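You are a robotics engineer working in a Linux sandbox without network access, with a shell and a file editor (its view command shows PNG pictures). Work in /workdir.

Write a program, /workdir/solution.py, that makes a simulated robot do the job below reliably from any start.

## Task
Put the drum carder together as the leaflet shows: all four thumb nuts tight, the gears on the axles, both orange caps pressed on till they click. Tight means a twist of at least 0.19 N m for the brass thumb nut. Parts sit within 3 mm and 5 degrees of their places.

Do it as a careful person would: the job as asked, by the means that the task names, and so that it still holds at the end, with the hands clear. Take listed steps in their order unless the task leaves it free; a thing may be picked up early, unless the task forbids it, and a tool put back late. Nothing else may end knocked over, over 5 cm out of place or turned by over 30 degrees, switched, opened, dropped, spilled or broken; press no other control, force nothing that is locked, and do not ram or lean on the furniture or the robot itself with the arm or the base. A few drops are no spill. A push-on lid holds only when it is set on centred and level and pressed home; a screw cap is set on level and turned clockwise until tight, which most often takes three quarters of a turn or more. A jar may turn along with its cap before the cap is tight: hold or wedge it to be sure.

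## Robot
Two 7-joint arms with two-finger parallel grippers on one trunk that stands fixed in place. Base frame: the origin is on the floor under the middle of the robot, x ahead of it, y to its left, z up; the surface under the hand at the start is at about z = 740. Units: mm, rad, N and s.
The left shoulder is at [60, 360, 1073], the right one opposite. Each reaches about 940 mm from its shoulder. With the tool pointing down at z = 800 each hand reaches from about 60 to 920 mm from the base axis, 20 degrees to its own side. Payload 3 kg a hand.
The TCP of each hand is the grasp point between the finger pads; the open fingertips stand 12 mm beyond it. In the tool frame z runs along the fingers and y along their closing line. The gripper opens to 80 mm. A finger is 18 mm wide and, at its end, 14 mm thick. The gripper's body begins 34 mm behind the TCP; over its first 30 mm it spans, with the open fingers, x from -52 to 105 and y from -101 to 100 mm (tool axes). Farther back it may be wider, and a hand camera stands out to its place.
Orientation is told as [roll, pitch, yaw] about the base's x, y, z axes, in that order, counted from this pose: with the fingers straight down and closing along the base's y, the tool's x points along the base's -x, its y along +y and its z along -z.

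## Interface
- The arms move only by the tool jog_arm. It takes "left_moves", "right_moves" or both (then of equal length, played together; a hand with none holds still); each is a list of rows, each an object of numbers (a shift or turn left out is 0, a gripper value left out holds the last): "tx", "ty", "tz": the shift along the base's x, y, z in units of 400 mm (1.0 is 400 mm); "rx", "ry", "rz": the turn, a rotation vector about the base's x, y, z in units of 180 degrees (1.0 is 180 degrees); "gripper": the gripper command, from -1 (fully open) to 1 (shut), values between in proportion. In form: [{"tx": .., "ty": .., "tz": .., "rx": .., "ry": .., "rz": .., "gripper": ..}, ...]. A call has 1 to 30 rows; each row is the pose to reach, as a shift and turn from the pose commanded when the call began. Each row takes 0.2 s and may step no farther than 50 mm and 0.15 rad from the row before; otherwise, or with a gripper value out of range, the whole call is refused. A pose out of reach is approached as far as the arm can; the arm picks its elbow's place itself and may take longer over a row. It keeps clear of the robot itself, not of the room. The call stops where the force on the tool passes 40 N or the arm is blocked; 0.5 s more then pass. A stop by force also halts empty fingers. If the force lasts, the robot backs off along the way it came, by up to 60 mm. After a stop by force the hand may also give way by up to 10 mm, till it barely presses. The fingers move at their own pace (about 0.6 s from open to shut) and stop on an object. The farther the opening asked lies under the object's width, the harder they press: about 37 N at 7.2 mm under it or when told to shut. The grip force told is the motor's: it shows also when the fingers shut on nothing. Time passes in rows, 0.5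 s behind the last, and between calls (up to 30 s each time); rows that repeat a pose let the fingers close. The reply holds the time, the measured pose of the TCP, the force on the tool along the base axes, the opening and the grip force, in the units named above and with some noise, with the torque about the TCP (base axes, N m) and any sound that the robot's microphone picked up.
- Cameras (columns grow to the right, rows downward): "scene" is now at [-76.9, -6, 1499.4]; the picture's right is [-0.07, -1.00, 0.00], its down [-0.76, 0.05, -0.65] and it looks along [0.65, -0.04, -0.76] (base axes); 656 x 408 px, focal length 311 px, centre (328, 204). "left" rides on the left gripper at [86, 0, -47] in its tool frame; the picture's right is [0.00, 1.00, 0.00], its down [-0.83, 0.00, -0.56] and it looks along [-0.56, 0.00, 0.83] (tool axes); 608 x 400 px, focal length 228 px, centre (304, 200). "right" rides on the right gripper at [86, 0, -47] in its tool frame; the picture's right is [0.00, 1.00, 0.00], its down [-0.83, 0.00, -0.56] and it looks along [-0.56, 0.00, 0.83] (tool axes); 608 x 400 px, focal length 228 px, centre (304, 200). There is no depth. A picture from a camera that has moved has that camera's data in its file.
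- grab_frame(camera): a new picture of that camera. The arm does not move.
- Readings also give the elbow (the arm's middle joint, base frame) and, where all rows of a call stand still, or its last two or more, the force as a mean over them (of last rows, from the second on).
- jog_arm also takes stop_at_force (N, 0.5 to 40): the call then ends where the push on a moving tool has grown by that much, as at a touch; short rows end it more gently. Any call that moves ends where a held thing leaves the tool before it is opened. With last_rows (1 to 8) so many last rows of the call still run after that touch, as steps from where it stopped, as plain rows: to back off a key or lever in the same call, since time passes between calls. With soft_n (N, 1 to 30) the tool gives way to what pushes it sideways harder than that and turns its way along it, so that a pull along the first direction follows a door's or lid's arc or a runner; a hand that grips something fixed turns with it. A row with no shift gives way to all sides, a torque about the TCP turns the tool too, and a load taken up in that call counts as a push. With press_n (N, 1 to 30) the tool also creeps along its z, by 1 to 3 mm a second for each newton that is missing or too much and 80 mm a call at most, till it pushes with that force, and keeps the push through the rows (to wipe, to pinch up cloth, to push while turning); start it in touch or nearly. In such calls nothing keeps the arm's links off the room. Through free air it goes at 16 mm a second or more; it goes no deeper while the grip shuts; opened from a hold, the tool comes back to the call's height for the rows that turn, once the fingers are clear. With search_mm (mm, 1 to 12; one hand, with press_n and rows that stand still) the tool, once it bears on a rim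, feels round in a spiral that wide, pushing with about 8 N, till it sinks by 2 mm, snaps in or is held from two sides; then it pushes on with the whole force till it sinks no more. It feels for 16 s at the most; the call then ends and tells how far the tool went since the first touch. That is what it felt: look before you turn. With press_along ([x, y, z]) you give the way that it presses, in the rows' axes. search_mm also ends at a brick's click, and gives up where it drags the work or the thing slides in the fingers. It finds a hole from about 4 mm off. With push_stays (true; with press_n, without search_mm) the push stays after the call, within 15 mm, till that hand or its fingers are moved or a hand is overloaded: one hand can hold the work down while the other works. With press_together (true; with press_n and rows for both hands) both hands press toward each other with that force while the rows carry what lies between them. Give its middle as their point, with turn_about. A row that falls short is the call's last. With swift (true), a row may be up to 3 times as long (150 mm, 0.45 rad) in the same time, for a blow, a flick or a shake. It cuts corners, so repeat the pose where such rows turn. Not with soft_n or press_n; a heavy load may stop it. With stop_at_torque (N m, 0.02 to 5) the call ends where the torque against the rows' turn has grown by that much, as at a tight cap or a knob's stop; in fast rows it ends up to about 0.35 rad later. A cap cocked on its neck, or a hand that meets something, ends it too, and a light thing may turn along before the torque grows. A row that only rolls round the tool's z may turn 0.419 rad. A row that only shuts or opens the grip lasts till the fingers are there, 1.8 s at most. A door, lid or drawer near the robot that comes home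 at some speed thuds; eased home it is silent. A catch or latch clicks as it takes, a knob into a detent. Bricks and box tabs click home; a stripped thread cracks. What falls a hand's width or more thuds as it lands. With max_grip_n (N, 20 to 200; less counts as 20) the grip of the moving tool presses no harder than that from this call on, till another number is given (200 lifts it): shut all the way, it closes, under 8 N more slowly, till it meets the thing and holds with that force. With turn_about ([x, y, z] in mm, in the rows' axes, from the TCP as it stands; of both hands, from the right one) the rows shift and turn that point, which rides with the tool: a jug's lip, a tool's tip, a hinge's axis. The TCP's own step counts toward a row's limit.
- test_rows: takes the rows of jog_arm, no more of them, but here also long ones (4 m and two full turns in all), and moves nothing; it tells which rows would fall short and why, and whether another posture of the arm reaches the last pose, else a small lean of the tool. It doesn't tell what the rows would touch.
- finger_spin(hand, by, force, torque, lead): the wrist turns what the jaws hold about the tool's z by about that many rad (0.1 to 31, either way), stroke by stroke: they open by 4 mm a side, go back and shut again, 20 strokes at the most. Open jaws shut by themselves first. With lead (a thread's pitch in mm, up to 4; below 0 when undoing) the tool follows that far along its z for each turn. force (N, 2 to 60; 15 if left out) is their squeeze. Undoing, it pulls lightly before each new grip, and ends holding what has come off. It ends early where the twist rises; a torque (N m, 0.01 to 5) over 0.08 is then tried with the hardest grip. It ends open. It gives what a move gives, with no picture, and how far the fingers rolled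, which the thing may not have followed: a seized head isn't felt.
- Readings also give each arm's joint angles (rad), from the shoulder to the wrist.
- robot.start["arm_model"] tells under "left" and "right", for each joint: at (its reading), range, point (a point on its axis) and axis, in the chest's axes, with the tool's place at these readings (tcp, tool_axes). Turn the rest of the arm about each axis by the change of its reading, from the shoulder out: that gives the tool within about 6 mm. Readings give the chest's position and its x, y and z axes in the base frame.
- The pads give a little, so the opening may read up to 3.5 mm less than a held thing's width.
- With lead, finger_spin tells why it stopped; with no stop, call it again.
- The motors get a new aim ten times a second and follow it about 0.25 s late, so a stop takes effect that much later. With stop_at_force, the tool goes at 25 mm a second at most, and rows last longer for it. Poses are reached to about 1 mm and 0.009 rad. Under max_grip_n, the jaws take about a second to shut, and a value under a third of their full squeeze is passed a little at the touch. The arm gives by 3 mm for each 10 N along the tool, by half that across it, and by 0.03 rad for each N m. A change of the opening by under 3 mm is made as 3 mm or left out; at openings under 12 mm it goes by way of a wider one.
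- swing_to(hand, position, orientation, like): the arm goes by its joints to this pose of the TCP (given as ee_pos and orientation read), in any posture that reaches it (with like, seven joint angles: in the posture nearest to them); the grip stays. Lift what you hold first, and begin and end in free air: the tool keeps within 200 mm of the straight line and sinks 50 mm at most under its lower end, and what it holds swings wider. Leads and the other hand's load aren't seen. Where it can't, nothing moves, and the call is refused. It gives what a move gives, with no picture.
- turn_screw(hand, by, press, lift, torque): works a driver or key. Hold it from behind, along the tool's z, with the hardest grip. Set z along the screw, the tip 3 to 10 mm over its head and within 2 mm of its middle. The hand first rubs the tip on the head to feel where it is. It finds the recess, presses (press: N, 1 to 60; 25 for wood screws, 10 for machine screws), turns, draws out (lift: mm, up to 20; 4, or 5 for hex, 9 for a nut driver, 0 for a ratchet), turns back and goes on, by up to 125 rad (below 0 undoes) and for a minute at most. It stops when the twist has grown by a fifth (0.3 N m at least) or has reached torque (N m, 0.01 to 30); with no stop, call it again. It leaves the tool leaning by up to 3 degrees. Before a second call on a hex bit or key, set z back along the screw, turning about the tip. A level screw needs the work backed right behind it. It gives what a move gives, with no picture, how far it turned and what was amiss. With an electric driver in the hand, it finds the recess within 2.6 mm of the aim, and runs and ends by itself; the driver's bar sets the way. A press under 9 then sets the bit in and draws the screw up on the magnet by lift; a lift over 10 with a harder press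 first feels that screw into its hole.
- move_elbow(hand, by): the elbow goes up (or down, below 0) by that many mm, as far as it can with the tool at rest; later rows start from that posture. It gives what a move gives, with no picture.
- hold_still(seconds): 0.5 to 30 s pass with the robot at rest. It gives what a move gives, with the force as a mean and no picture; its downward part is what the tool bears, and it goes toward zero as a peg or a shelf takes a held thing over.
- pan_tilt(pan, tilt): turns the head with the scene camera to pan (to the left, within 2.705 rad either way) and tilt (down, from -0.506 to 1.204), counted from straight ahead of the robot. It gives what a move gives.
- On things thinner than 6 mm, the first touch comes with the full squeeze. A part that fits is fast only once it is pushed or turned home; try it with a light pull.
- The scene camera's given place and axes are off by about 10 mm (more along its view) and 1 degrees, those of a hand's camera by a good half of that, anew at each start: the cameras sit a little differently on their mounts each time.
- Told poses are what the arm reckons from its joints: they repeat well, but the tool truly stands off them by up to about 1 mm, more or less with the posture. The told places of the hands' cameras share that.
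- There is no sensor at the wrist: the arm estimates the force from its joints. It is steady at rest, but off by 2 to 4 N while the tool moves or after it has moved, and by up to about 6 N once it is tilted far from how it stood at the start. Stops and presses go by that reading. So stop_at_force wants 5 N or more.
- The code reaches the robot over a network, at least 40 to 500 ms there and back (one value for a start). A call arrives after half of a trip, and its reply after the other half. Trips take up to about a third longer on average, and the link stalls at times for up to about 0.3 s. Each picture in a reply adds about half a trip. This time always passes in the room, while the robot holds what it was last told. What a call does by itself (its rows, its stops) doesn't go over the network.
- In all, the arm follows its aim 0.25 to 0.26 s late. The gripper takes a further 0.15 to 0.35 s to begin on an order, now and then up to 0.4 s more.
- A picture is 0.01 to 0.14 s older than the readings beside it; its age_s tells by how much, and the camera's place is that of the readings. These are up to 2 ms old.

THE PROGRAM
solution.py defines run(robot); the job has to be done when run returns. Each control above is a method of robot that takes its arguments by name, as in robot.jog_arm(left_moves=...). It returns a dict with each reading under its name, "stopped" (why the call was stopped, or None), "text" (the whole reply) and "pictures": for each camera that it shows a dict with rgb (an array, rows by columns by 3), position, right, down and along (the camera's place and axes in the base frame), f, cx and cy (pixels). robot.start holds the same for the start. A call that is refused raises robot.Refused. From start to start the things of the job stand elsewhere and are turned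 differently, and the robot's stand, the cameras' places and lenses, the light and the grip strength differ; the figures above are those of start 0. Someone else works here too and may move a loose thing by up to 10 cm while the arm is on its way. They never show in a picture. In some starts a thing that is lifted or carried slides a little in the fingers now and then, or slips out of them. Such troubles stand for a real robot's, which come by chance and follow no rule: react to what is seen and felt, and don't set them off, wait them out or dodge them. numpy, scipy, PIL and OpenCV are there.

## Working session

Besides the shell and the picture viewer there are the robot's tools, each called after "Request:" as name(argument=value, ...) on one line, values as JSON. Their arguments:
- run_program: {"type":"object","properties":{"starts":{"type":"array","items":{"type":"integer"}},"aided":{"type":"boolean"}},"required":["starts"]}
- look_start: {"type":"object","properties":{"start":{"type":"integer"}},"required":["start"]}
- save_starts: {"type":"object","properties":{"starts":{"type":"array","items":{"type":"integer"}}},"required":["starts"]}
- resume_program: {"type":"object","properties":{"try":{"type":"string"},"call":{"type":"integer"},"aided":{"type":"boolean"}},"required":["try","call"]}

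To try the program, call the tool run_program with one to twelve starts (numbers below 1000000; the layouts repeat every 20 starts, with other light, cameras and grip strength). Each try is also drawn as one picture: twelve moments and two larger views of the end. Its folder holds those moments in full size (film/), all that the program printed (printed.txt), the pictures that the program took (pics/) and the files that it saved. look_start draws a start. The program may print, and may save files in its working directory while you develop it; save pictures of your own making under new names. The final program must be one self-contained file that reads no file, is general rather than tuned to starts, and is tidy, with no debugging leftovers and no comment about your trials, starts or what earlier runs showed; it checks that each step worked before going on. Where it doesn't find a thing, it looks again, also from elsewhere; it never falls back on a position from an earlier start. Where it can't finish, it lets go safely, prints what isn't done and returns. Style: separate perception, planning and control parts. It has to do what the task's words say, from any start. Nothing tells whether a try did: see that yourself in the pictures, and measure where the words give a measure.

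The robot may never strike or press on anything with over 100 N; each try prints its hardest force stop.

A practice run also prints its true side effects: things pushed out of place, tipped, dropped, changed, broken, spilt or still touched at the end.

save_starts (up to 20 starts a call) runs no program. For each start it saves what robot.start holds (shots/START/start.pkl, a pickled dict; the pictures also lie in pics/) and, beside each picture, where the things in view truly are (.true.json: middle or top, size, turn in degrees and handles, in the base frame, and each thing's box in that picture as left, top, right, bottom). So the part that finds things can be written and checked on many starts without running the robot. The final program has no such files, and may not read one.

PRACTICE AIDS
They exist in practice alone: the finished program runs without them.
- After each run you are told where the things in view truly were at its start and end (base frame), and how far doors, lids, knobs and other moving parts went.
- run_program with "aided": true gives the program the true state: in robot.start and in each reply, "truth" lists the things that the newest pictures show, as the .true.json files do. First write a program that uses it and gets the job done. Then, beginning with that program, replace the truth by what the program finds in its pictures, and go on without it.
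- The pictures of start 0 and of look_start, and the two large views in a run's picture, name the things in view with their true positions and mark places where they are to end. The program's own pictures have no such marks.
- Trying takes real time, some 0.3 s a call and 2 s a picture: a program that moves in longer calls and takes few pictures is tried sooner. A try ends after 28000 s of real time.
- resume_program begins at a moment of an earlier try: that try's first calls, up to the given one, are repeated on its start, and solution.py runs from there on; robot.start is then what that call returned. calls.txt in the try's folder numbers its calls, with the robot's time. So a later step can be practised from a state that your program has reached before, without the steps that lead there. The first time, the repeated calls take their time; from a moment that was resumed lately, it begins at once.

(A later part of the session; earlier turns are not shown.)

```bash
cd /workdir; cat dev/src/i_skills.py
```

```text
# =====================================================================================
# Control: the skills that the job is made of
# =====================================================================================

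# Where the left hand looks from at first: x, y, yaw and pitch. The right hand does the mirror image.
SURVEY = [(380, 380, -10, 20), (520, 300, -60, 15), (600, 160, -130, 10), (500, 60, -175, 0),
          (470, -60, -90, 10), (380, 60, -15, 0), (480, 120, 50, 20), (470, 220, -20, 35)]
HIGH = 990.0                    # a height at which the hands are clear of everything on the table
STAND_OFF = 45.0
TOUCH_N, HARDEST_PUSH_N, FULL_SQUEEZE_N = 6.0, 35.0, 200

Stroke = collections.namedtuple("Stroke", "degrees pace squeeze torque")
RUN_DOWN = Stroke(2 * SPIN_SWING, 0.3, 20, 0.2)
PROBE, PULL_TIGHT = Stroke(30, 0.03, FULL_SQUEEZE_N, 0.22), Stroke(30, 0.03, FULL_SQUEEZE_N, 0.35)
THREAD_PITCH = 1.0


class Skills:
    def __init__(self, link, scene):
        self.link, self.scene = link, scene
        self.arms = {side: Arm(link, side) for side in MIRROR}

    # ---- getting about

    def fly(self, arm, end):
        """Goes to a high pose by the joints, which keeps the elbow up, or in a straight line if that is refused."""
        if arm.aim[2, 3] < HIGH - 20:
            arm.move(arm.reach.drawn_in(raised(arm.aim, HIGH - arm.aim[2, 3])), rest=0)
        try:
            arm.swing(end)
        except Setback:
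            arm.move(*[arm.reach.drawn_in(T) for T in arm.reach.sweep(arm.aim, end)])
            if arm.askew:
                arm.swing(arm.aim)

    def travel(self, arm, end, width=None):
        """Goes to a pose in free air. A load is kept as low as the things on the way allow."""
        distance, degrees = gap(arm.aim, end)
        above = arm.reach.drawn_in(raised(end, max(0, HIGH - end[2, 3])))
        if arm.askew or not arm.load and (distance > 250 or degrees > 65):
            self.fly(arm, above)
        around, span = Obstacles(self.scene), max(arm.width, width or 0)
        legs = route(arm.reach, arm.aim, end, around, span, arm.burden, self.arms[other(arm.side)].tool)
        if legs is None:
            raise Setback(f"the {arm.side} hand has no safe way")
        up, across, down = legs
        if gap(arm.aim, up[0])[0] > 1:
            arm.go(*up)
        if not arm.move(*across, width=width) and not arm.is_at(across[-1]):
            arm.aim = arm.tool
            self.fly(arm, above)
            arm.go(*across[-1:])
        if not arm.is_at(across[-1]):
            raise Setback(f"the {arm.side} hand was stopped on its way")
        if gap(arm.aim, end)[0] > 1:
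            tight = around.room_for_hand(paced(arm.aim, down, 15), span, arm.burden) < 6
            arm.go(*down, **(dict(step=5, stop_at_force=12) if tight else dict(step=30)))

    def park(self, arm):
        if not arm.is_at(PARKED[arm.side]) or arm.askew:
            self.fly(arm, PARKED[arm.side])

    def take_over(self, side):
        """The arm of that side, with the other one out of its way."""
        self.park(self.arms[other(side)])
        return self.arms[side]

    def withdraw(self, arm):
        arm.move(backed(arm.aim, 12), step=6, rest=0)
        arm.move(arm.reach.drawn_in(backed(arm.aim, STAND_OFF - 12)), step=20)

    # ---- looking

    def survey(self, side, offset=(0, 0, 0)):
        arm, sign, views = self.take_over(side), MIRROR[side], []
        arm.grip(80)
        for x, y, yaw, pitch in SURVEY:
            self.fly(arm, arm.reach.drawn_in(moved(downward((x, sign * y, HIGH), sign * yaw, pitch), offset)))
            views.append(arm.look())
        return views

    def look_from(self, arm, poses, width=None):
        views = []
        for T in poses:
            self.travel(arm, T, width)
            views.append(arm.look())
        return views

    def look_about(self, arm, T, width=None, heights=(55, 90, 130)):
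        """Pictures from two sides of a pose, the nearer side first."""
        poses = outlooks(arm.reach, T, Obstacles(self.scene), width or arm.width, arm.burden, heights)[:2]
        return self.look_from(arm, sorted(poses, key=lambda P: gap(P, arm.aim)[0]), width)

    def look_over(self, point):
        """Pictures of the table about a point, taken by the nearer hand."""
        arm = self.take_over(min(MIRROR, key=lambda side: np.linalg.norm(self.arms[side].reach.shoulder - point)))
        return self.look_from(arm, viewpoints(arm.reach, point, Obstacles(self.scene)), 80)

    def find_carder(self, views):
        """Measures the carder from the pictures. Returns whether it stands about where it stood."""
        before = self.scene.carder
        if not self.scene.follow_carder(views):
            raise Setback("the carder is not made out")
        distance, degrees = gap(before, self.scene.carder)
        return distance < 6 and degrees < 3

    # ---- taking a part

    def close_in(self, arm, *poses):
        """Moves in under a light touch. One that comes at the very end is only backed off from."""
        if arm.move(*poses, step=5, stop_at_force=10):
            if not arm.is_at(poses[-1], 4):
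                raise Setback("the hand met something")
            arm.move(backed(arm.aim, 1.5))
        elif not arm.is_at(poses[-1], 2.5):
            arm.go(poses[-1], step=5, stop_at_force=10)

    def take(self, arm, pick, hold):
        part = pick.part
        grasp = inverse(part.pose) @ pick.pose @ hold.tool
        views = self.look_about(arm, part.pose @ grasp, pick.opening)
        for last_look in (False, True):
            before = part.pose
            if last_look:
                views += self.look_from(arm, [backed(part.pose @ grasp, STAND_OFF)], pick.opening)
            if views and not (self.scene.follow(part, views) and part.kind.alike(before, part.pose, 6, 8)):
                raise Setback(f"the {part.kind.name} is not where it was")
        tool = part.pose @ grasp
        try:
            self.close_in(arm, backed(tool, STAND_OFF - 12), tool)
            arm.grip(0)
            self.check_grip(arm, part, hold, inverse(grasp))
        except Setback:
            arm.grip(pick.opening)
            self.withdraw(arm)
            raise

    def check_grip(self, arm, part, hold, planned):
        """Makes the part the arm's load if the opening and the camera agree that it is in the fingers."""
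        if not -7 < arm.width - hold.width < 2.5:
            raise Setback(f"the fingers missed the {part.kind.name}")
        in_hand = twisted(planned, twist_between(planned, inverse(arm.tool) @ part.pose) * [1, 0, 1, 0, 1, 0])
        arm.load, part.pose = Load(part, in_hand, hold.width, arm.look()), None

    def lift(self, arm):
        arm.go(raised(arm.aim, 20), step=7, rest=0)
        arm.go(arm.reach.drawn_in(raised(arm.aim, 40)), step=20)

    def check_load(self, arm, views):
        """Follows a part that slides in the fingers. Returns whether it lies about as it lay."""
        load, before = arm.load, arm.load.pose
        slide = slide_in_hand(load.part.kind, load.pose, load.picture, views)
        if slide is not None:
            load.pose, load.picture = slide @ load.pose, views[-1]
        distance, degrees = gap(before, load.pose)
        return distance < 4 and degrees < 5

    # ---- putting a part on

    def size_up(self, arm, put):
        """Brings the load before its goal and measures both. Returns whether the plan still stands."""
        goal, load = put.goal, arm.load

        def hover():
            return goal.pose(goal.entry + 12) @ inverse(load.pose)

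        lowest = apply(goal.pose(goal.entry + 12), load.part.kind.shape.points)[:, 2].min()
        clear = raised(hover(), max(0.0, self.scene.carder[2, 3] + STUD_TOP + 12 - lowest) if goal.seat else 20)
        views = self.look_about(arm, clear, heights=(15, 45, 80))
        for last_look in (False, True):
            if last_look:
                views += self.look_from(arm, [hover()])
            if views:
                steady = self.check_load(arm, views[-1:] if last_look else views)
                for view in views:
                    view.carried = [(load.part.kind.shape, view.tool @ load.pose)]
                if goal.seat:
                    steady &= self.find_carder(views)
                    goal.frame = self.scene.carder
                if not steady:
                    return False
        if goal.way == FRONT:
            goal.frame = goal.frame @ shift(x=self.scene.axle_shift(goal.seat, views))
        return True

    def still_out(self, arm, goal):
        """How far the load has yet to go."""
        return ((arm.tool @ arm.load.pose)[:3, 3] - goal.pose()[:3, 3]) @ goal.outward

    def line_up(self, arm, goal):
        """Creeps up to where the load meets the carder, making up for the arm's errors on the way."""
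        arm.go(goal.pose(goal.entry + 8) @ inverse(arm.load.pose), step=4)
        for before, out in ((8, 5), (5, 2)):
            error = goal.pose(goal.entry + before)[:3, 3] - (arm.tool @ arm.load.pose)[:3, 3]
            arm.move(moved(arm.aim, 0.6 * error - (before - out) * goal.outward), step=2, rest=0)

    def edge_in(self, arm, goal, out):
        """Moves the load in under a light touch till it is so far out. Returns how far out it is then."""
        arm.move(moved(arm.aim, (out - self.still_out(arm, goal)) * goal.outward), step=3, stop_at_force=TOUCH_N)
        return self.still_out(arm, goal)

    def find_way(self, arm, goal, attempt):
        """Frees a load that has caught. At an axle's tip it is wriggled first, as a soft arm lets it sag."""
        kind = arm.load.part.kind
        if goal.way == FRONT and attempt < 2 and self.still_out(arm, goal) > kind.entry - 6:
            arm.wriggle(-goal.outward, TOUCH_N)
        else:
            arm.feel_in(-goal.outward, 5 if goal.way == FRONT else 10)
        aside = np.cross((arm.tool @ arm.load.pose)[:3, 3] - goal.pose()[:3, 3], goal.outward)
        if goal.seat and np.linalg.norm(aside) > 6:
            raise Setback(f"the {kind.name} has gone beside its seat")

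    def slide_in(self, arm, put):
        """Slides the load in, and feels for the way where it catches. Returns whether it is in."""
        goal, start = put.goal, arm.tool
        for attempt in range(4):
            if self.edge_in(arm, goal, put.short or -3) > put.short + 3.5:
                self.find_way(arm, goal, attempt)
            if self.still_out(arm, goal) < put.short + 3.5:
                return True
            if gap(start, arm.tool)[1] > 2.5:
                break
        return False

    def snap_on(self, arm, goal):
        """Starts a cap on its axle and pushes it on in small steps till it clicks."""
        clicks, unloaded = self.link.clicks, arm.force

        def push():
            return abs((arm.force - unloaded) @ goal.outward)

        for attempt in range(3):
            if self.edge_in(arm, goal, -2) < CAP.entry - 4:
                break
            self.find_way(arm, goal, attempt)
        for _ in range(14):
            if (self.link.clicks > clicks or push() > HARDEST_PUSH_N or self.still_out(arm, goal) < -14
                    or arm.move(moved(arm.aim, -2 * goal.outward))):
                break
        arm.move(moved(arm.aim, 0.25 * push() * goal.outward))
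        if self.link.clicks == clicks:
            raise Setback("the cap did not click")

    def let_go(self, arm):
        load, arm.load = arm.load, None
        load.part.pose = arm.tool @ load.pose
        arm.grip(load.width + 2 * LET_GO_GAP)
        self.withdraw(arm)

    @contextlib.contextmanager
    def backstop(self, arm, x):
        """Stands a hand's fingers behind the rear rail for as long as the other one pushes."""
        if x is None:
            yield
            return
        measured = self.scene.carder
        try:
            above = [arm.reach.drawn_in(raised(backstop_pose(measured, x, 25), 65)), raised(backstop_pose(measured, x, 7), 50)]
            if not self.find_carder(self.look_from(arm, above, BACKSTOP_OPENING)):
                raise Setback("the carder was moved")
            arm.go(backstop_pose(self.scene.carder, x, 7), step=5, stop_at_force=10)
            arm.go(backstop_pose(self.scene.carder, x), step=2)
            yield
        finally:
            arm.move(moved(arm.aim, 7 * measured[:3, 1]), step=4, rest=0)
            arm.move(arm.reach.drawn_in(raised(arm.aim, 70)), step=20)
            self.park(arm)

    def draw_off(self, arm, seat):
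        """Draws the load off its studs or its axle."""
        kind = arm.load.part.kind
        goal = Goal(self.scene.carder, shift(*seat), kind.entry, kind.way)
        arm.move(moved(arm.aim, (kind.entry + 12 - self.still_out(arm, goal)) * goal.outward), step=5)

    def put_on(self, arm, put, half_on):
        """Puts the load on its goal and lets go. One that sticks is left for a new hold if it is well on, else drawn off."""
        goal, kind = put.goal, arm.load.part.kind
        with self.backstop(self.arms[other(arm.side)], put.backstop):
            try:
                if not half_on:
                    self.line_up(arm, goal)
                if kind is CAP and goal.seat:
                    self.snap_on(arm, goal)
                elif not self.slide_in(arm, put) and (half_on or self.still_out(arm, goal) > goal.entry - 15):
                    raise Setback(f"the {kind.name} does not go on")
            except Setback:
                if arm.load and goal.seat:
                    self.draw_off(arm, goal.seat)
                elif arm.load:
                    self.lift(arm)
                raise
            self.let_go(arm)

    def inspect(self, arm, part, goal):
        """Looks where a part has come to rest after it was let go."""
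        released, part.last_seen = part.pose, part.pose[:3, 3]
        views = [arm.look()] + self.look_about(arm, arm.aim, heights=(15, 45, 80))
        if goal.seat is None:
            part.pose = goal.pose()
            self.scene.follow(part, views)
            return
        self.find_carder(views)
        released = self.scene.carder @ inverse(goal.frame) @ released
        goal.frame = self.scene.carder
        found, rating = self.scene.trace(part, [goal.pose(), released], views)
        if rating < CERTAIN:
            found, rating = self.scene.trace(part, [found] + [goal.pose(out) for out in np.arange(6, goal.entry, 6)], views)
        part.pose = found if rating > SURE else None

    # ---- tightening a nut

    def tighten(self, arm, part, seat, tool):
        """Screws a nut down its stud. tool is where the hand stands when the nut is down."""
        local = inverse(self.scene.carder) @ tool
        views = self.look_about(arm, tool, SPIN_OPENING) + self.look_from(arm, [raised(tool, STAND_OFF)], SPIN_OPENING)
        if not self.find_carder(views):
            raise Setback("the carder was moved")
        tool, out = self.scene.carder @ local, self.scene.half_on(part)[1]
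        try:
            self.close_in(arm, raised(tool, STAND_OFF - 10), raised(tool, max(0.0, out - 1)))
            self.turn_till_tight(arm, tool, max(0.0, out - 1))
        finally:
            arm.move(arm.aim, width=SPIN_OPENING, max_grip_n=FULL_SQUEEZE_N)
            self.withdraw(arm)

    def turn_till_tight(self, arm, tool, height):
        """Runs a nut down with quick, light strokes. It is tight when it stops a slow, firm one before and after a hard pull."""
        def is_stopped(stroke):
            nonlocal height
            lower = max(0.0, height - THREAD_PITCH * stroke.degrees / 360)
            arm.regrip(raised(tool, height) @ turn(EZ, -stroke.degrees / 2), SPIN_OPENING - 5, stroke.squeeze)
            if not 21 < arm.width < 27.5:
                raise Setback("the fingers missed the nut")
            stopped = arm.twist(raised(tool, lower) @ turn(EZ, stroke.degrees / 2), stroke.pace, stroke.torque)
            height = height if stopped else lower
            return stopped

        for count in range(32):
            if (is_stopped(RUN_DOWN) or height == 0 and count % 3 == 0) and is_stopped(PROBE):
                is_stopped(PULL_TIGHT)
                if is_stopped(PROBE):
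                    return
        raise Setback("the nut does not come tight")
```

```bash
cd /workdir; cat dev/src/h_control.py; cat dev/src/b_models.py
```

```text
# =====================================================================================
# Control: one arm with its gripper and camera
# =====================================================================================

class Setback(Exception):
    """A step did not work out. The job goes on from what a new look shows."""


class Link:
    """The robot, its latest readings and the number of clicks that it has heard."""

    def __init__(self, robot):
        self.robot, self.state, self.clicks = robot, robot.start, 0

    def act(self, control, **arguments):
        """Calls a control. Returns why it stopped early, or None."""
        try:
            self.state = getattr(self.robot, control)(**arguments)
        except self.robot.Refused as refusal:
            raise Setback(f"{control} was refused: {refusal}") from None
        self.clicks += bool(re.search(r"heard:.*(snap|click)", self.state["text"]))
        return self.state["stopped"]


def as_row(origin, T, width):
    twist = twist_between(origin, T) / np.r_[400, 400, 400, np.pi, np.pi, np.pi]
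    row = dict(zip(("tx", "ty", "tz", "rx", "ry", "rz"), map(float, twist)))
    if width is not None:
        row["gripper"] = float(np.clip(1 - width / 40, -1, 1))
    return row


@dataclass(eq=False)
class Load:
    """A part in the fingers, with its pose in the tool frame and a picture of it at that pose."""
    part: Part
    pose: np.ndarray
    width: float
    picture: View

    @property
    def hold(self):
        return Hold(inverse(self.pose), self.width)


class Arm:
    ROWS_PER_CALL = 22

    def __init__(self, link, side):
        self.link, self.side, self.camera, self.load = link, side, Camera(), None
        chest = pose(link.state["chest position"], nearest_rotation(np.array(link.state["chest axes"]).T))
        self.reach = Reach(link.state["arm_model"][side], chest)
        self.aim = self.tool

    def reading(self, name):
        return self.link.state[f"{self.side}_{name}"]

    @property
    def tool(self):
        return pose(self.reading("ee_pos"), Rotation.from_euler("xyz", self.reading("orientation")).as_matrix() @ TOOL_DOWN)

    @property
    def width(self):
        return self.reading("width")

    @property
    def force(self):
        return np.array(self.reading("force"), float)

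    @property
    def burden(self):
        """The held part's shape and its pose in the tool frame, or None."""
        return self.load and (self.load.part.kind.shape, self.load.pose)

    @property
    def askew(self):
        """Whether the arm has wound itself out of the posture that the plans reckon with."""
        angles = self.reading("joint angles")
        return abs(angles[2]) > 0.6 or abs(angles[4]) > 2.1 or abs(angles[6] - self.reach.posture(self.tool)[2]) > 1.0

    def is_at(self, T, mm=6.0):
        distance, degrees = gap(T, self.tool)
        return distance < mm and degrees < 3

    def play(self, rows, **options):
        """Plays rows, each a pose and an opening or None, in one call. Returns why it stopped early, or None."""
        moves = [as_row(self.aim, T, width) for T, width in rows]
        stopped = self.link.act("jog_arm", **{f"{self.side}_moves": moves}, **options)
        astray = "press_n" in options or "out of reach" in self.link.state["text"] or gap(rows[-1][0], self.tool)[0] > 12
        self.aim = self.tool if stopped or astray else rows[-1][0]
        if stopped and "left the tool" in stopped:
            self.link.act("hold_still", seconds=2.0)
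        self.notice_loss()
        return stopped

    def move(self, *poses, step=45.0, rest=1, width=None, **options):
        """Goes through the poses as far as it can. Returns why it was stopped, or None."""
        while poses:
            rows = paced(self.aim, poses, step)
            rows, poses = rows[:self.ROWS_PER_CALL], rows[self.ROWS_PER_CALL:]
            stopped = self.play([(T, width) for T in rows + rows[-1:] * (0 if poses else rest)], **options)
            if stopped or not self.is_at(rows[-1], 15):
                return stopped
        return None

    def notice_loss(self):
        if self.load and self.width < self.load.width / 2:
            part, self.load = self.load.part, None
            part.last_seen = self.tool[:3, 3]
            raise Setback(f"the {part.kind.name} slipped out of the fingers")

    def go(self, *poses, **options):
        """A move that has to arrive."""
        stopped = self.move(*poses, **options)
        if not stopped and options.get("rest", 1) and not self.is_at(poses[-1], 2.5):
            self.aim = self.tool
            stopped = self.move(poses[-1], **options)
        if stopped or not self.is_at(poses[-1]):
            self.aim = self.tool
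            raise Setback(stopped or f"the {self.side} hand fell short")

    def swing(self, T):
        """Goes to a pose in free air by the joints, ending in a posture with the elbow up."""
        orientation = Rotation.from_matrix(T[:3, :3] @ TOOL_DOWN).as_euler("xyz")
        self.link.act("swing_to", hand=self.side, position=T[:3, 3].tolist(), orientation=orientation.tolist(),
                      like=self.reach.joints(T).tolist())
        self.aim = T if self.is_at(T) else self.tool

    def grip(self, width):
        self.move(self.aim, width=width)

    def feel_in(self, direction, force):
        """Presses along a direction and feels round in a spiral till the held part sinks in."""
        self.move(self.aim, rest=2, press_n=force, search_mm=3, press_along=direction.tolist())

    def wriggle(self, direction, force):
        """Creeps along a level direction in a widening spiral, holding the load's weight, till the push has grown."""
        aside, shares = np.cross(EZ, direction), np.linspace(0, 1, 29)[1:]
        spiral = 2.2 * np.sqrt(shares) * np.exp(5.5j * np.pi * np.sqrt(shares))
        self.play([(moved(self.aim, z.real * aside + z.imag * EZ + 1.5 * share * direction), None)
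                   for z, share in zip(spiral, shares)], stop_at_force=force)

    def regrip(self, T, opening, squeeze):
        """Opens the fingers, rolls to a pose about their axis and shuts them again with so many newtons."""
        rolls_only = angle(self.aim[:3, 2], T[:3, 2]) < 0.01 and gap(self.aim, T)[0] < 0.7
        way = [self.aim] + paced(self.aim, [T], 2, 0.4 if rolls_only else 0.14) + [T]
        if self.play([(P, opening) for P in way] + [(T, 0)], max_grip_n=squeeze):
            raise Setback("the fingers met something")

    def twist(self, T, pace, torque):
        """Rolls on to a pose by so many radians a row. Returns whether that torque stopped it."""
        return bool(self.play([(P, None) for P in paced(self.aim, [T], 2, pace)], stop_at_torque=torque))

    def look(self):
        view = View(self.link.robot.grab_frame(camera=self.side)["pictures"][self.side], self.camera, self.width)
        if self.load:
            view.carried = [(self.load.part.kind.shape, view.tool @ self.load.pose)]
        return view


# =====================================================================================
# The kit and the hand. The carder's frame lies on top of the base, amid the four studs:
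# x runs from the chute to the brush, y from the front to the back, z up. Every part is
# described as it stands in the finished carder, about an origin of its own.
# =====================================================================================

UP, DOWN, FRONT = (0, 0, 1), (0, 0, -1), (0, -1, 0)
SIDES = (-1, 1)
STUD_X, STUD_Y, STUD_TOP = 76.0, 34.0, 102.0
PIN_X, PIN_Y, PIN_TOP = -102.0, 12.0, 12.0
SMALL_AXLE_X, LARGE_AXLE_X, AXLE_Z, AXLE_TIP = -51.0, 18.0, 56.5, -90.5
BOARD_THICKNESS = 7.0


def holes(places, half_height, radius=3.2):
    return [Mark.circle((x, y, s * half_height), (0, 0, s), radius) for x, y in places for s in SIDES]


def base_shape():
    solids = [Box((-122, 122), (-52, 52), (-14.5, 0), "wood")]
    solids += [Rod(2, 2.9, (0, STUD_TOP), (sx * STUD_X, sy * STUD_Y, 0), ends=(1,)) for sx in SIDES for sy in SIDES]
    solids += [Rod(2, 2.9, (0, PIN_TOP), (PIN_X, s * PIN_Y, 0), ends=(1,)) for s in SIDES]
    label = Mark.line([(x, -52, z) for x, z in ((-36, -14), (36, -14), (36, -3.5), (-36, -3.5), (-36, -14))], -EY)
    return Shape(solids, [label], bulk=[Box((-115, 115), (-45, 45), (-20, -14.5))], step=5.0)


def wall_shape():
    marks, notches = holes([(-STUD_X, 0), (STUD_X, 0)], 31), []
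    for x, s in itertools.product((SMALL_AXLE_X, LARGE_AXLE_X), SIDES):
        notches.append(Box((x - 5.4, x + 5.4), (-8, 8), (20.5, 32)))
        marks.append(Mark.line([(x + s * 5.4, -7, 31), (x + s * 5.4, 7, 31)], UP))
        marks.append(Mark.line([(x + a, s * 7, z) for a, z in ((-11.5, 31), (-11.5, 12), (11.5, 12), (11.5, 31))], s * EY))
    return Shape([Box((-88, 88), (-7, 7), (-31, 31), "walnut")], marks, notches)


def rail_shape():
    return Shape([Box((-88, 88), (-7, 7), (-7, 7), "green")], holes([(-STUD_X, 0), (STUD_X, 0)], 7))


def cross_bar_shape(colour, blade):
    return Shape([Box((-7, 7), (-44, 44), (-5, 5), colour), blade], holes([(0, -STUD_Y), (0, STUD_Y)], 5))


def chute_shape():
    return Shape([Box((-14, 14), (-22, 22), (0, 32.5), "wood"), Box((-20, 38), (-25, 25), (32.5, 34), "steel")]
                 + [Box((-20, 20), (s * 23.5, s * 25), (34, 44), "steel") for s in SIDES], step=3.0)


def drum_shape(radius, colour):
    """radius is that of the wooden core. Cloth and wire teeth lie around it."""
    return Shape([Rod(1, radius + 1.3, (-22, 22), colour=colour), Rod(1, radius, (-24.1, 24.1), colour="wood"),
                  Rod(1, 8, (-25.3, 25.3), outlined=False),
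                  Rod(1, 4.7, (AXLE_TIP + 0.5, -25.3), ends=(-1,)), Rod(1, 4.7, (25.3, 42), ends=(1,))],
                 bulk=[Rod(1, radius + 6, (-25, 25))], step=3.0)


def gear_shape(radius, colour, crank=()):
    solids = [Rod(1, radius, (-5.1, 5.1), colour=colour)]
    solids += [Rod(1, 10.8, (s * 5, s * 17.7), colour=colour, ends=(s,)) for s in SIDES]
    return Shape(solids + list(crank), [Mark.circle((0, s * 17.7, 0), s * EY, 5) for s in SIDES], step=3.0)


def crank_solids():
    return [Box((-6, 6), (-17.7, -12.5), (-45.5, -8), "black"),
            Rod(1, 6.7, (-47.5, -17.7), (0, 0, -39.2), "wood", ends=(-1,))]


def nut_shape():
    return Shape([Rod(2, 12.5, (-2.3, 7), colour="brass"), Rod(2, 7, (-7, -2.3), colour="brass", ends=(-1,))],
                 holes([(0, 0)], 7, 2.7), step=2.5)


def cap_shape():
    return Shape([Rod(1, 8.3, (-8, 8), colour="orange")], [Mark.circle((0, 8, 0), EY, 5.3)], step=2.0)


def cradle(x, y, half_width, near, far, height):
    return [Box((x - half_width, x + half_width), (y + s * near, y + s * far), (0, height)) for s in SIDES]


# The kit's board, the racks on it and the leaflet that leans behind them, about the middle of the board's top.
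BOARD = Shape([Box((-299.5, 299.5), (-274.5, 274.5), (-BOARD_THICKNESS, 0))], step=15.0, grain=600.0)
RACKS = Shape([Box((-286, -203), (-42, 28), (0, 13))]
              + cradle(-156.3, -6.5, 29, 41, 49.5, 7) + cradle(-151, -198, 44.5, 14, 22, 7)
              + cradle(231.5, 35, 13, 29, 37, 53) + cradle(261, -149, 13, 29, 37, 33)
              + cradle(71, -198, 19, 7.3, 13.2, 53.5) + cradle(171, -198, 19, 7.3, 13.2, 53.5))
LEAFLET = Shape([Box((-218, 222), (0, 315), (-80, 0))], grain=600.0)
LEAFLET_ON_BOARD = shift(0, 100, 0) @ turn(EX, 60)
TABLE = Shape([Box((-900, 900), (-900, 900), (-200, -BOARD_THICKNESS))], grain=1800.0)


@dataclass(eq=False)
class Kind:
    """What is known of a part before it is seen."""
    name: str
    shape: Shape
    seats: list = ()            # its places in the carder
    racks: list = ()            # its poses on the board, if it has a rack
    pinches: list = ()          # where it can be held: point, closing axis, width and how much less well
    odd_pinches: list = ()      # further ones, good only for setting it right when it lies awry
    stances: list = ()          # its own directions that can point down when it is set on the bare board
    entry: float = 0.0          # how far from its seat it first meets the studs, the walls or the axle
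    way: tuple = UP             # the side from which it goes on
    early: float = 0.0          # how far short of its seat it may be let go
    thread: float = 0.0         # how far from its seat it has to be screwed on
    axis: np.ndarray = None     # the axis about which it looks and fits the same
    twins: list = ()            # other ways round in which it looks the same
    turns: list = ()            # other ways round in which it fits
    leanings: tuple = ()        # degrees by which it may lean on a step

    def resting_poses(self):
        sides = self.shape.resting_sides() + [apply(turn(EX, lean), DOWN) for lean in self.leanings]
        if self.axis is not None:
            sides = {round(float(side @ self.axis) * 8): side for side in sides}.values()
        return [self.standing(side) for side in sides]

    def standing(self, side):
        """The pose in which the part stands on the plane z = 0 with one of its own directions down."""
        T = aligned(np.eye(4), np.array(side, float), DOWN)
        return moved(T, -EZ * apply(T, self.shape.points)[:, 2].min())

    def spun(self, T):
        """Poses that come to the same as T."""
        if self.axis is None:
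            return [T]
        level = np.cross(EZ, T[:3, :3] @ self.axis)
        T = aligned(T, EX, np.sign(level @ T[:3, 0] + 1e-9) * level) if np.linalg.norm(level) > 0.02 else T
        return [T @ turn(self.axis, degrees) for degrees in range(0, 360, 10)]

    def nearest(self, T, reference):
        """Of the poses that look the same as T, the one that is turned least from the reference."""
        poses = [T @ twin for twin in [np.eye(4), *self.twins]]
        if self.axis is not None:
            poses = [pose(P[:3, 3], aligned(reference, self.axis, P[:3, :3] @ self.axis)[:3, :3]) for P in poses]
        return min(poses, key=lambda P: gap(P, reference)[1])

    def alike(self, A, B, mm=7, degrees=15):
        """Whether two poses come to nearly the same for this part."""
        return gap(A, B)[0] < mm and gap(A, self.nearest(B, A))[1] < degrees


HALF_TURNS = [turn(axis, 180) for axis in (EX, EY, EZ)]
BAR_PINCHES = [((0, s * 36, 0), EX, 14, 0) for s in SIDES]
AXLE_PINCHES = [((0, y, 0), EX, 9.4, 0) for y in (-55, 36)]

BASE = Kind("base", base_shape(), racks=[shift(19.5, 0, 20)])
WALL = Kind("side wall", wall_shape(), [(0, s * STUD_Y, 31) for s in SIDES],
            racks=[shift(x, -7.5, 34) @ turn(EZ, 90) for x in (-221.5, -267.5)],
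            pinches=[((x, 0, 21), EY, 14, abs(x) / 60) for x in (0, -25, 40)],
            odd_pinches=([((x, s * 2.5, 0), EZ, 62, 0) for x in (-66, -25, 40, 66) for s in SIDES]
                         + [((s * 64, 0, 20), EY, 14, 0) for s in SIDES]),
            stances=[DOWN, EX, -EX], entry=STUD_TOP)
CHUTE = Kind("feed chute", chute_shape(), [(PIN_X, 0, 0)],
             pinches=[((x, 0, 39), EY, 50, (x + 8) / 30) for x in (-8, 0, 8)],
             odd_pinches=[((0, 0, z), EY, 44, 0) for z in (8, 20)] + [((0, s * 14, 8), EX, 28, 0) for s in SIDES],
             stances=[DOWN, unit((-32.5, 0, -6))], entry=PIN_TOP)
SMALL_DRUM = Kind("small drum", drum_shape(14.1, "blue"), [(SMALL_AXLE_X, 0, AXLE_Z)], racks=[shift(261, -149, 30)],
                  pinches=[((0, 0, 0), EX, 40.2, 0)], odd_pinches=AXLE_PINCHES, entry=27, axis=EY)
LARGE_DRUM = Kind("large drum", drum_shape(40.1, "red"), [(LARGE_AXLE_X, 0, AXLE_Z)], racks=[shift(231.5, 35, 50)],
                  pinches=[((0, 0, 25), EY, 50, 0)], odd_pinches=AXLE_PINCHES, entry=53, axis=EY)
RAIL = Kind("bearing rail", rail_shape(), [(0, s * STUD_Y, 69) for s in SIDES],
            racks=[shift(x, -7.5, 14) @ turn(EZ, 90) for x in (-136.3, -176.3)],
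            pinches=[((s * 36, 0, 3), EY, 14, 0) for s in SIDES],
            odd_pinches=([((x, s * 2.5, 0), EZ, 14, 0) for x in (-64, 64) for s in SIDES]
                         + [((x, 0, 2.5), EY, 14, 0) for x in (-78, -64, 0, 64, 78)]),
            stances=[DOWN, EX, -EX], entry=40, early=16, twins=HALF_TURNS, turns=[turn(EZ, 180)])
GUARD = Kind("drum guard", cross_bar_shape("red", Box((7, 28), (-25, 25), (-5, 0), "red")), [(-STUD_X, 0, 81)],
             racks=[shift(-186, -198.5, 12)], pinches=BAR_PINCHES, odd_pinches=[((21, 0, -2.5), EY, 50, 0)],
             stances=[DOWN, -EX], entry=26, early=4)
BRUSH = Kind("brush bar", cross_bar_shape("wood", Box((-14, -7), (-23, 23), (-4, 3), "black")), [(STUD_X, 0, 81)],
             racks=[shift(-118, -198.5, 12)], pinches=BAR_PINCHES,
             odd_pinches=[((x, s * 34, 0), EZ, 10, 0) for x in (-2.5, 2.5) for s in SIDES],
             stances=[DOWN, EY, -EY], entry=26, early=4)
NUT = Kind("thumb nut", nut_shape(), [(sx * STUD_X, sy * STUD_Y, 93) for sx in SIDES for sy in SIDES],
           pinches=[((0, 0, 2.3), EY, 25, 0)], odd_pinches=[((0, 0, z), EY, 25, 0) for z in (0, 4.5)],
           stances=[DOWN, EX], entry=16, thread=7, axis=EZ, leanings=(22, 50))
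BLACK_GEAR = Kind("crank gear", gear_shape(23.6, "black", crank_solids()), [(LARGE_AXLE_X, -59, AXLE_Z)],
                  racks=[shift(171, -198, 52.3)],
                  pinches=[((0, 0, 0), apply(turn(EY, degrees), EX), 47.2, 0) for degrees in range(0, 180, 12)],
                  entry=49, way=FRONT, turns=[turn(EY, degrees) for degrees in range(12, 360, 12)])
WHITE_GEAR = Kind("white gear", gear_shape(44.8, "white"), [(SMALL_AXLE_X, -59, AXLE_Z)], racks=[shift(71, -198, 52.3)],
                  pinches=[((0, 0, 34), EY, 10.2, 0)], odd_pinches=[((0, s * 13, 0), EX, 21.6, 0) for s in SIDES],
                  stances=[DOWN], entry=49, way=FRONT, early=26, axis=EY, twins=[turn(EZ, 180)], turns=[turn(EZ, 180)])
CAP = Kind("axle cap", cap_shape(), [(x, -85.5, AXLE_Z) for x in (SMALL_AXLE_X, LARGE_AXLE_X)],
           racks=[shift(x, -124.5, 8.3) for x in (-164.8, -214.8)],
           pinches=[((0, y, 0), EX, 16.6, -y / 20) for y in (-1, -4)], odd_pinches=[((0, 3, 0), EX, 16.6, 0)],
           stances=[DOWN], entry=13, way=FRONT, axis=EY)
STEPS = [WALL, CHUTE, SMALL_DRUM, LARGE_DRUM, RAIL, GUARD, BRUSH, NUT, BLACK_GEAR, WHITE_GEAR, CAP]


@functools.lru_cache(None)
def finger_shape(width):
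    """Both fingers in the tool frame."""
    solids = []
    for s, inner in itertools.product(SIDES, [width / 2]):
        solids += [Box((-9, 9), (s * inner, s * (inner + 14)), (-6, 12)),
                   Box((-9.5, 9.5), (s * (inner + 7), s * (inner + 20)), (-14, -6)),
                   Box((-10, 10), (s * (inner + 11), s * (inner + 25)), (-22, -14)),
                   Box((-10.5, 10.5), (s * (inner + 8), s * (inner + 26)), (-34, -22))]
    return Shape(solids)


def pad_outline(width):
    """The edges of the finger pads that the hand's camera sees, in the tool frame."""
    marks = []
    for s in SIDES:
        for normal, *ends in ((EX, (8.9, 2, 10.25), (8.9, 12, 10.25)), (EX, (8.9, 9.3, 9.2), (8.9, 9.3, -4.2)),
                              (EX, (8.9, 14.33, 8.2), (8.9, 14.33, -4.2)), (-EZ, (8.9, 7.97, -5.25), (-7.7, 7.97, -5.25)),
                              (-EZ, (-7.73, 2, -5.25), (-7.73, 7.5, -5.25))):
            marks.append(Mark.line([(x, s * (width / 2 + y), z) for x, y, z in ends], normal, 1.0))
    return Shape([Box((-1, 1), (-1, 1), (-40, -38), outlined=False)], marks)


PALM = Shape([Box((-21, 21), (-101, 101), (-50, -34)), Box((-26, 26), (-102, 102), (-75, -50)),
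              Box((-32, 32), (-102, 102), (-104, -75)), Box((-52, -26), (-18, 18), (-82, -45)),
              Box((77, 108), (-18, 18), (-84, -48)), Box((26, 77), (-17, 17), (-110, -60)),
              Rod(2, 48, (-150, -104)), Rod(2, 85, (-260, -150))], grain=25.0)
```

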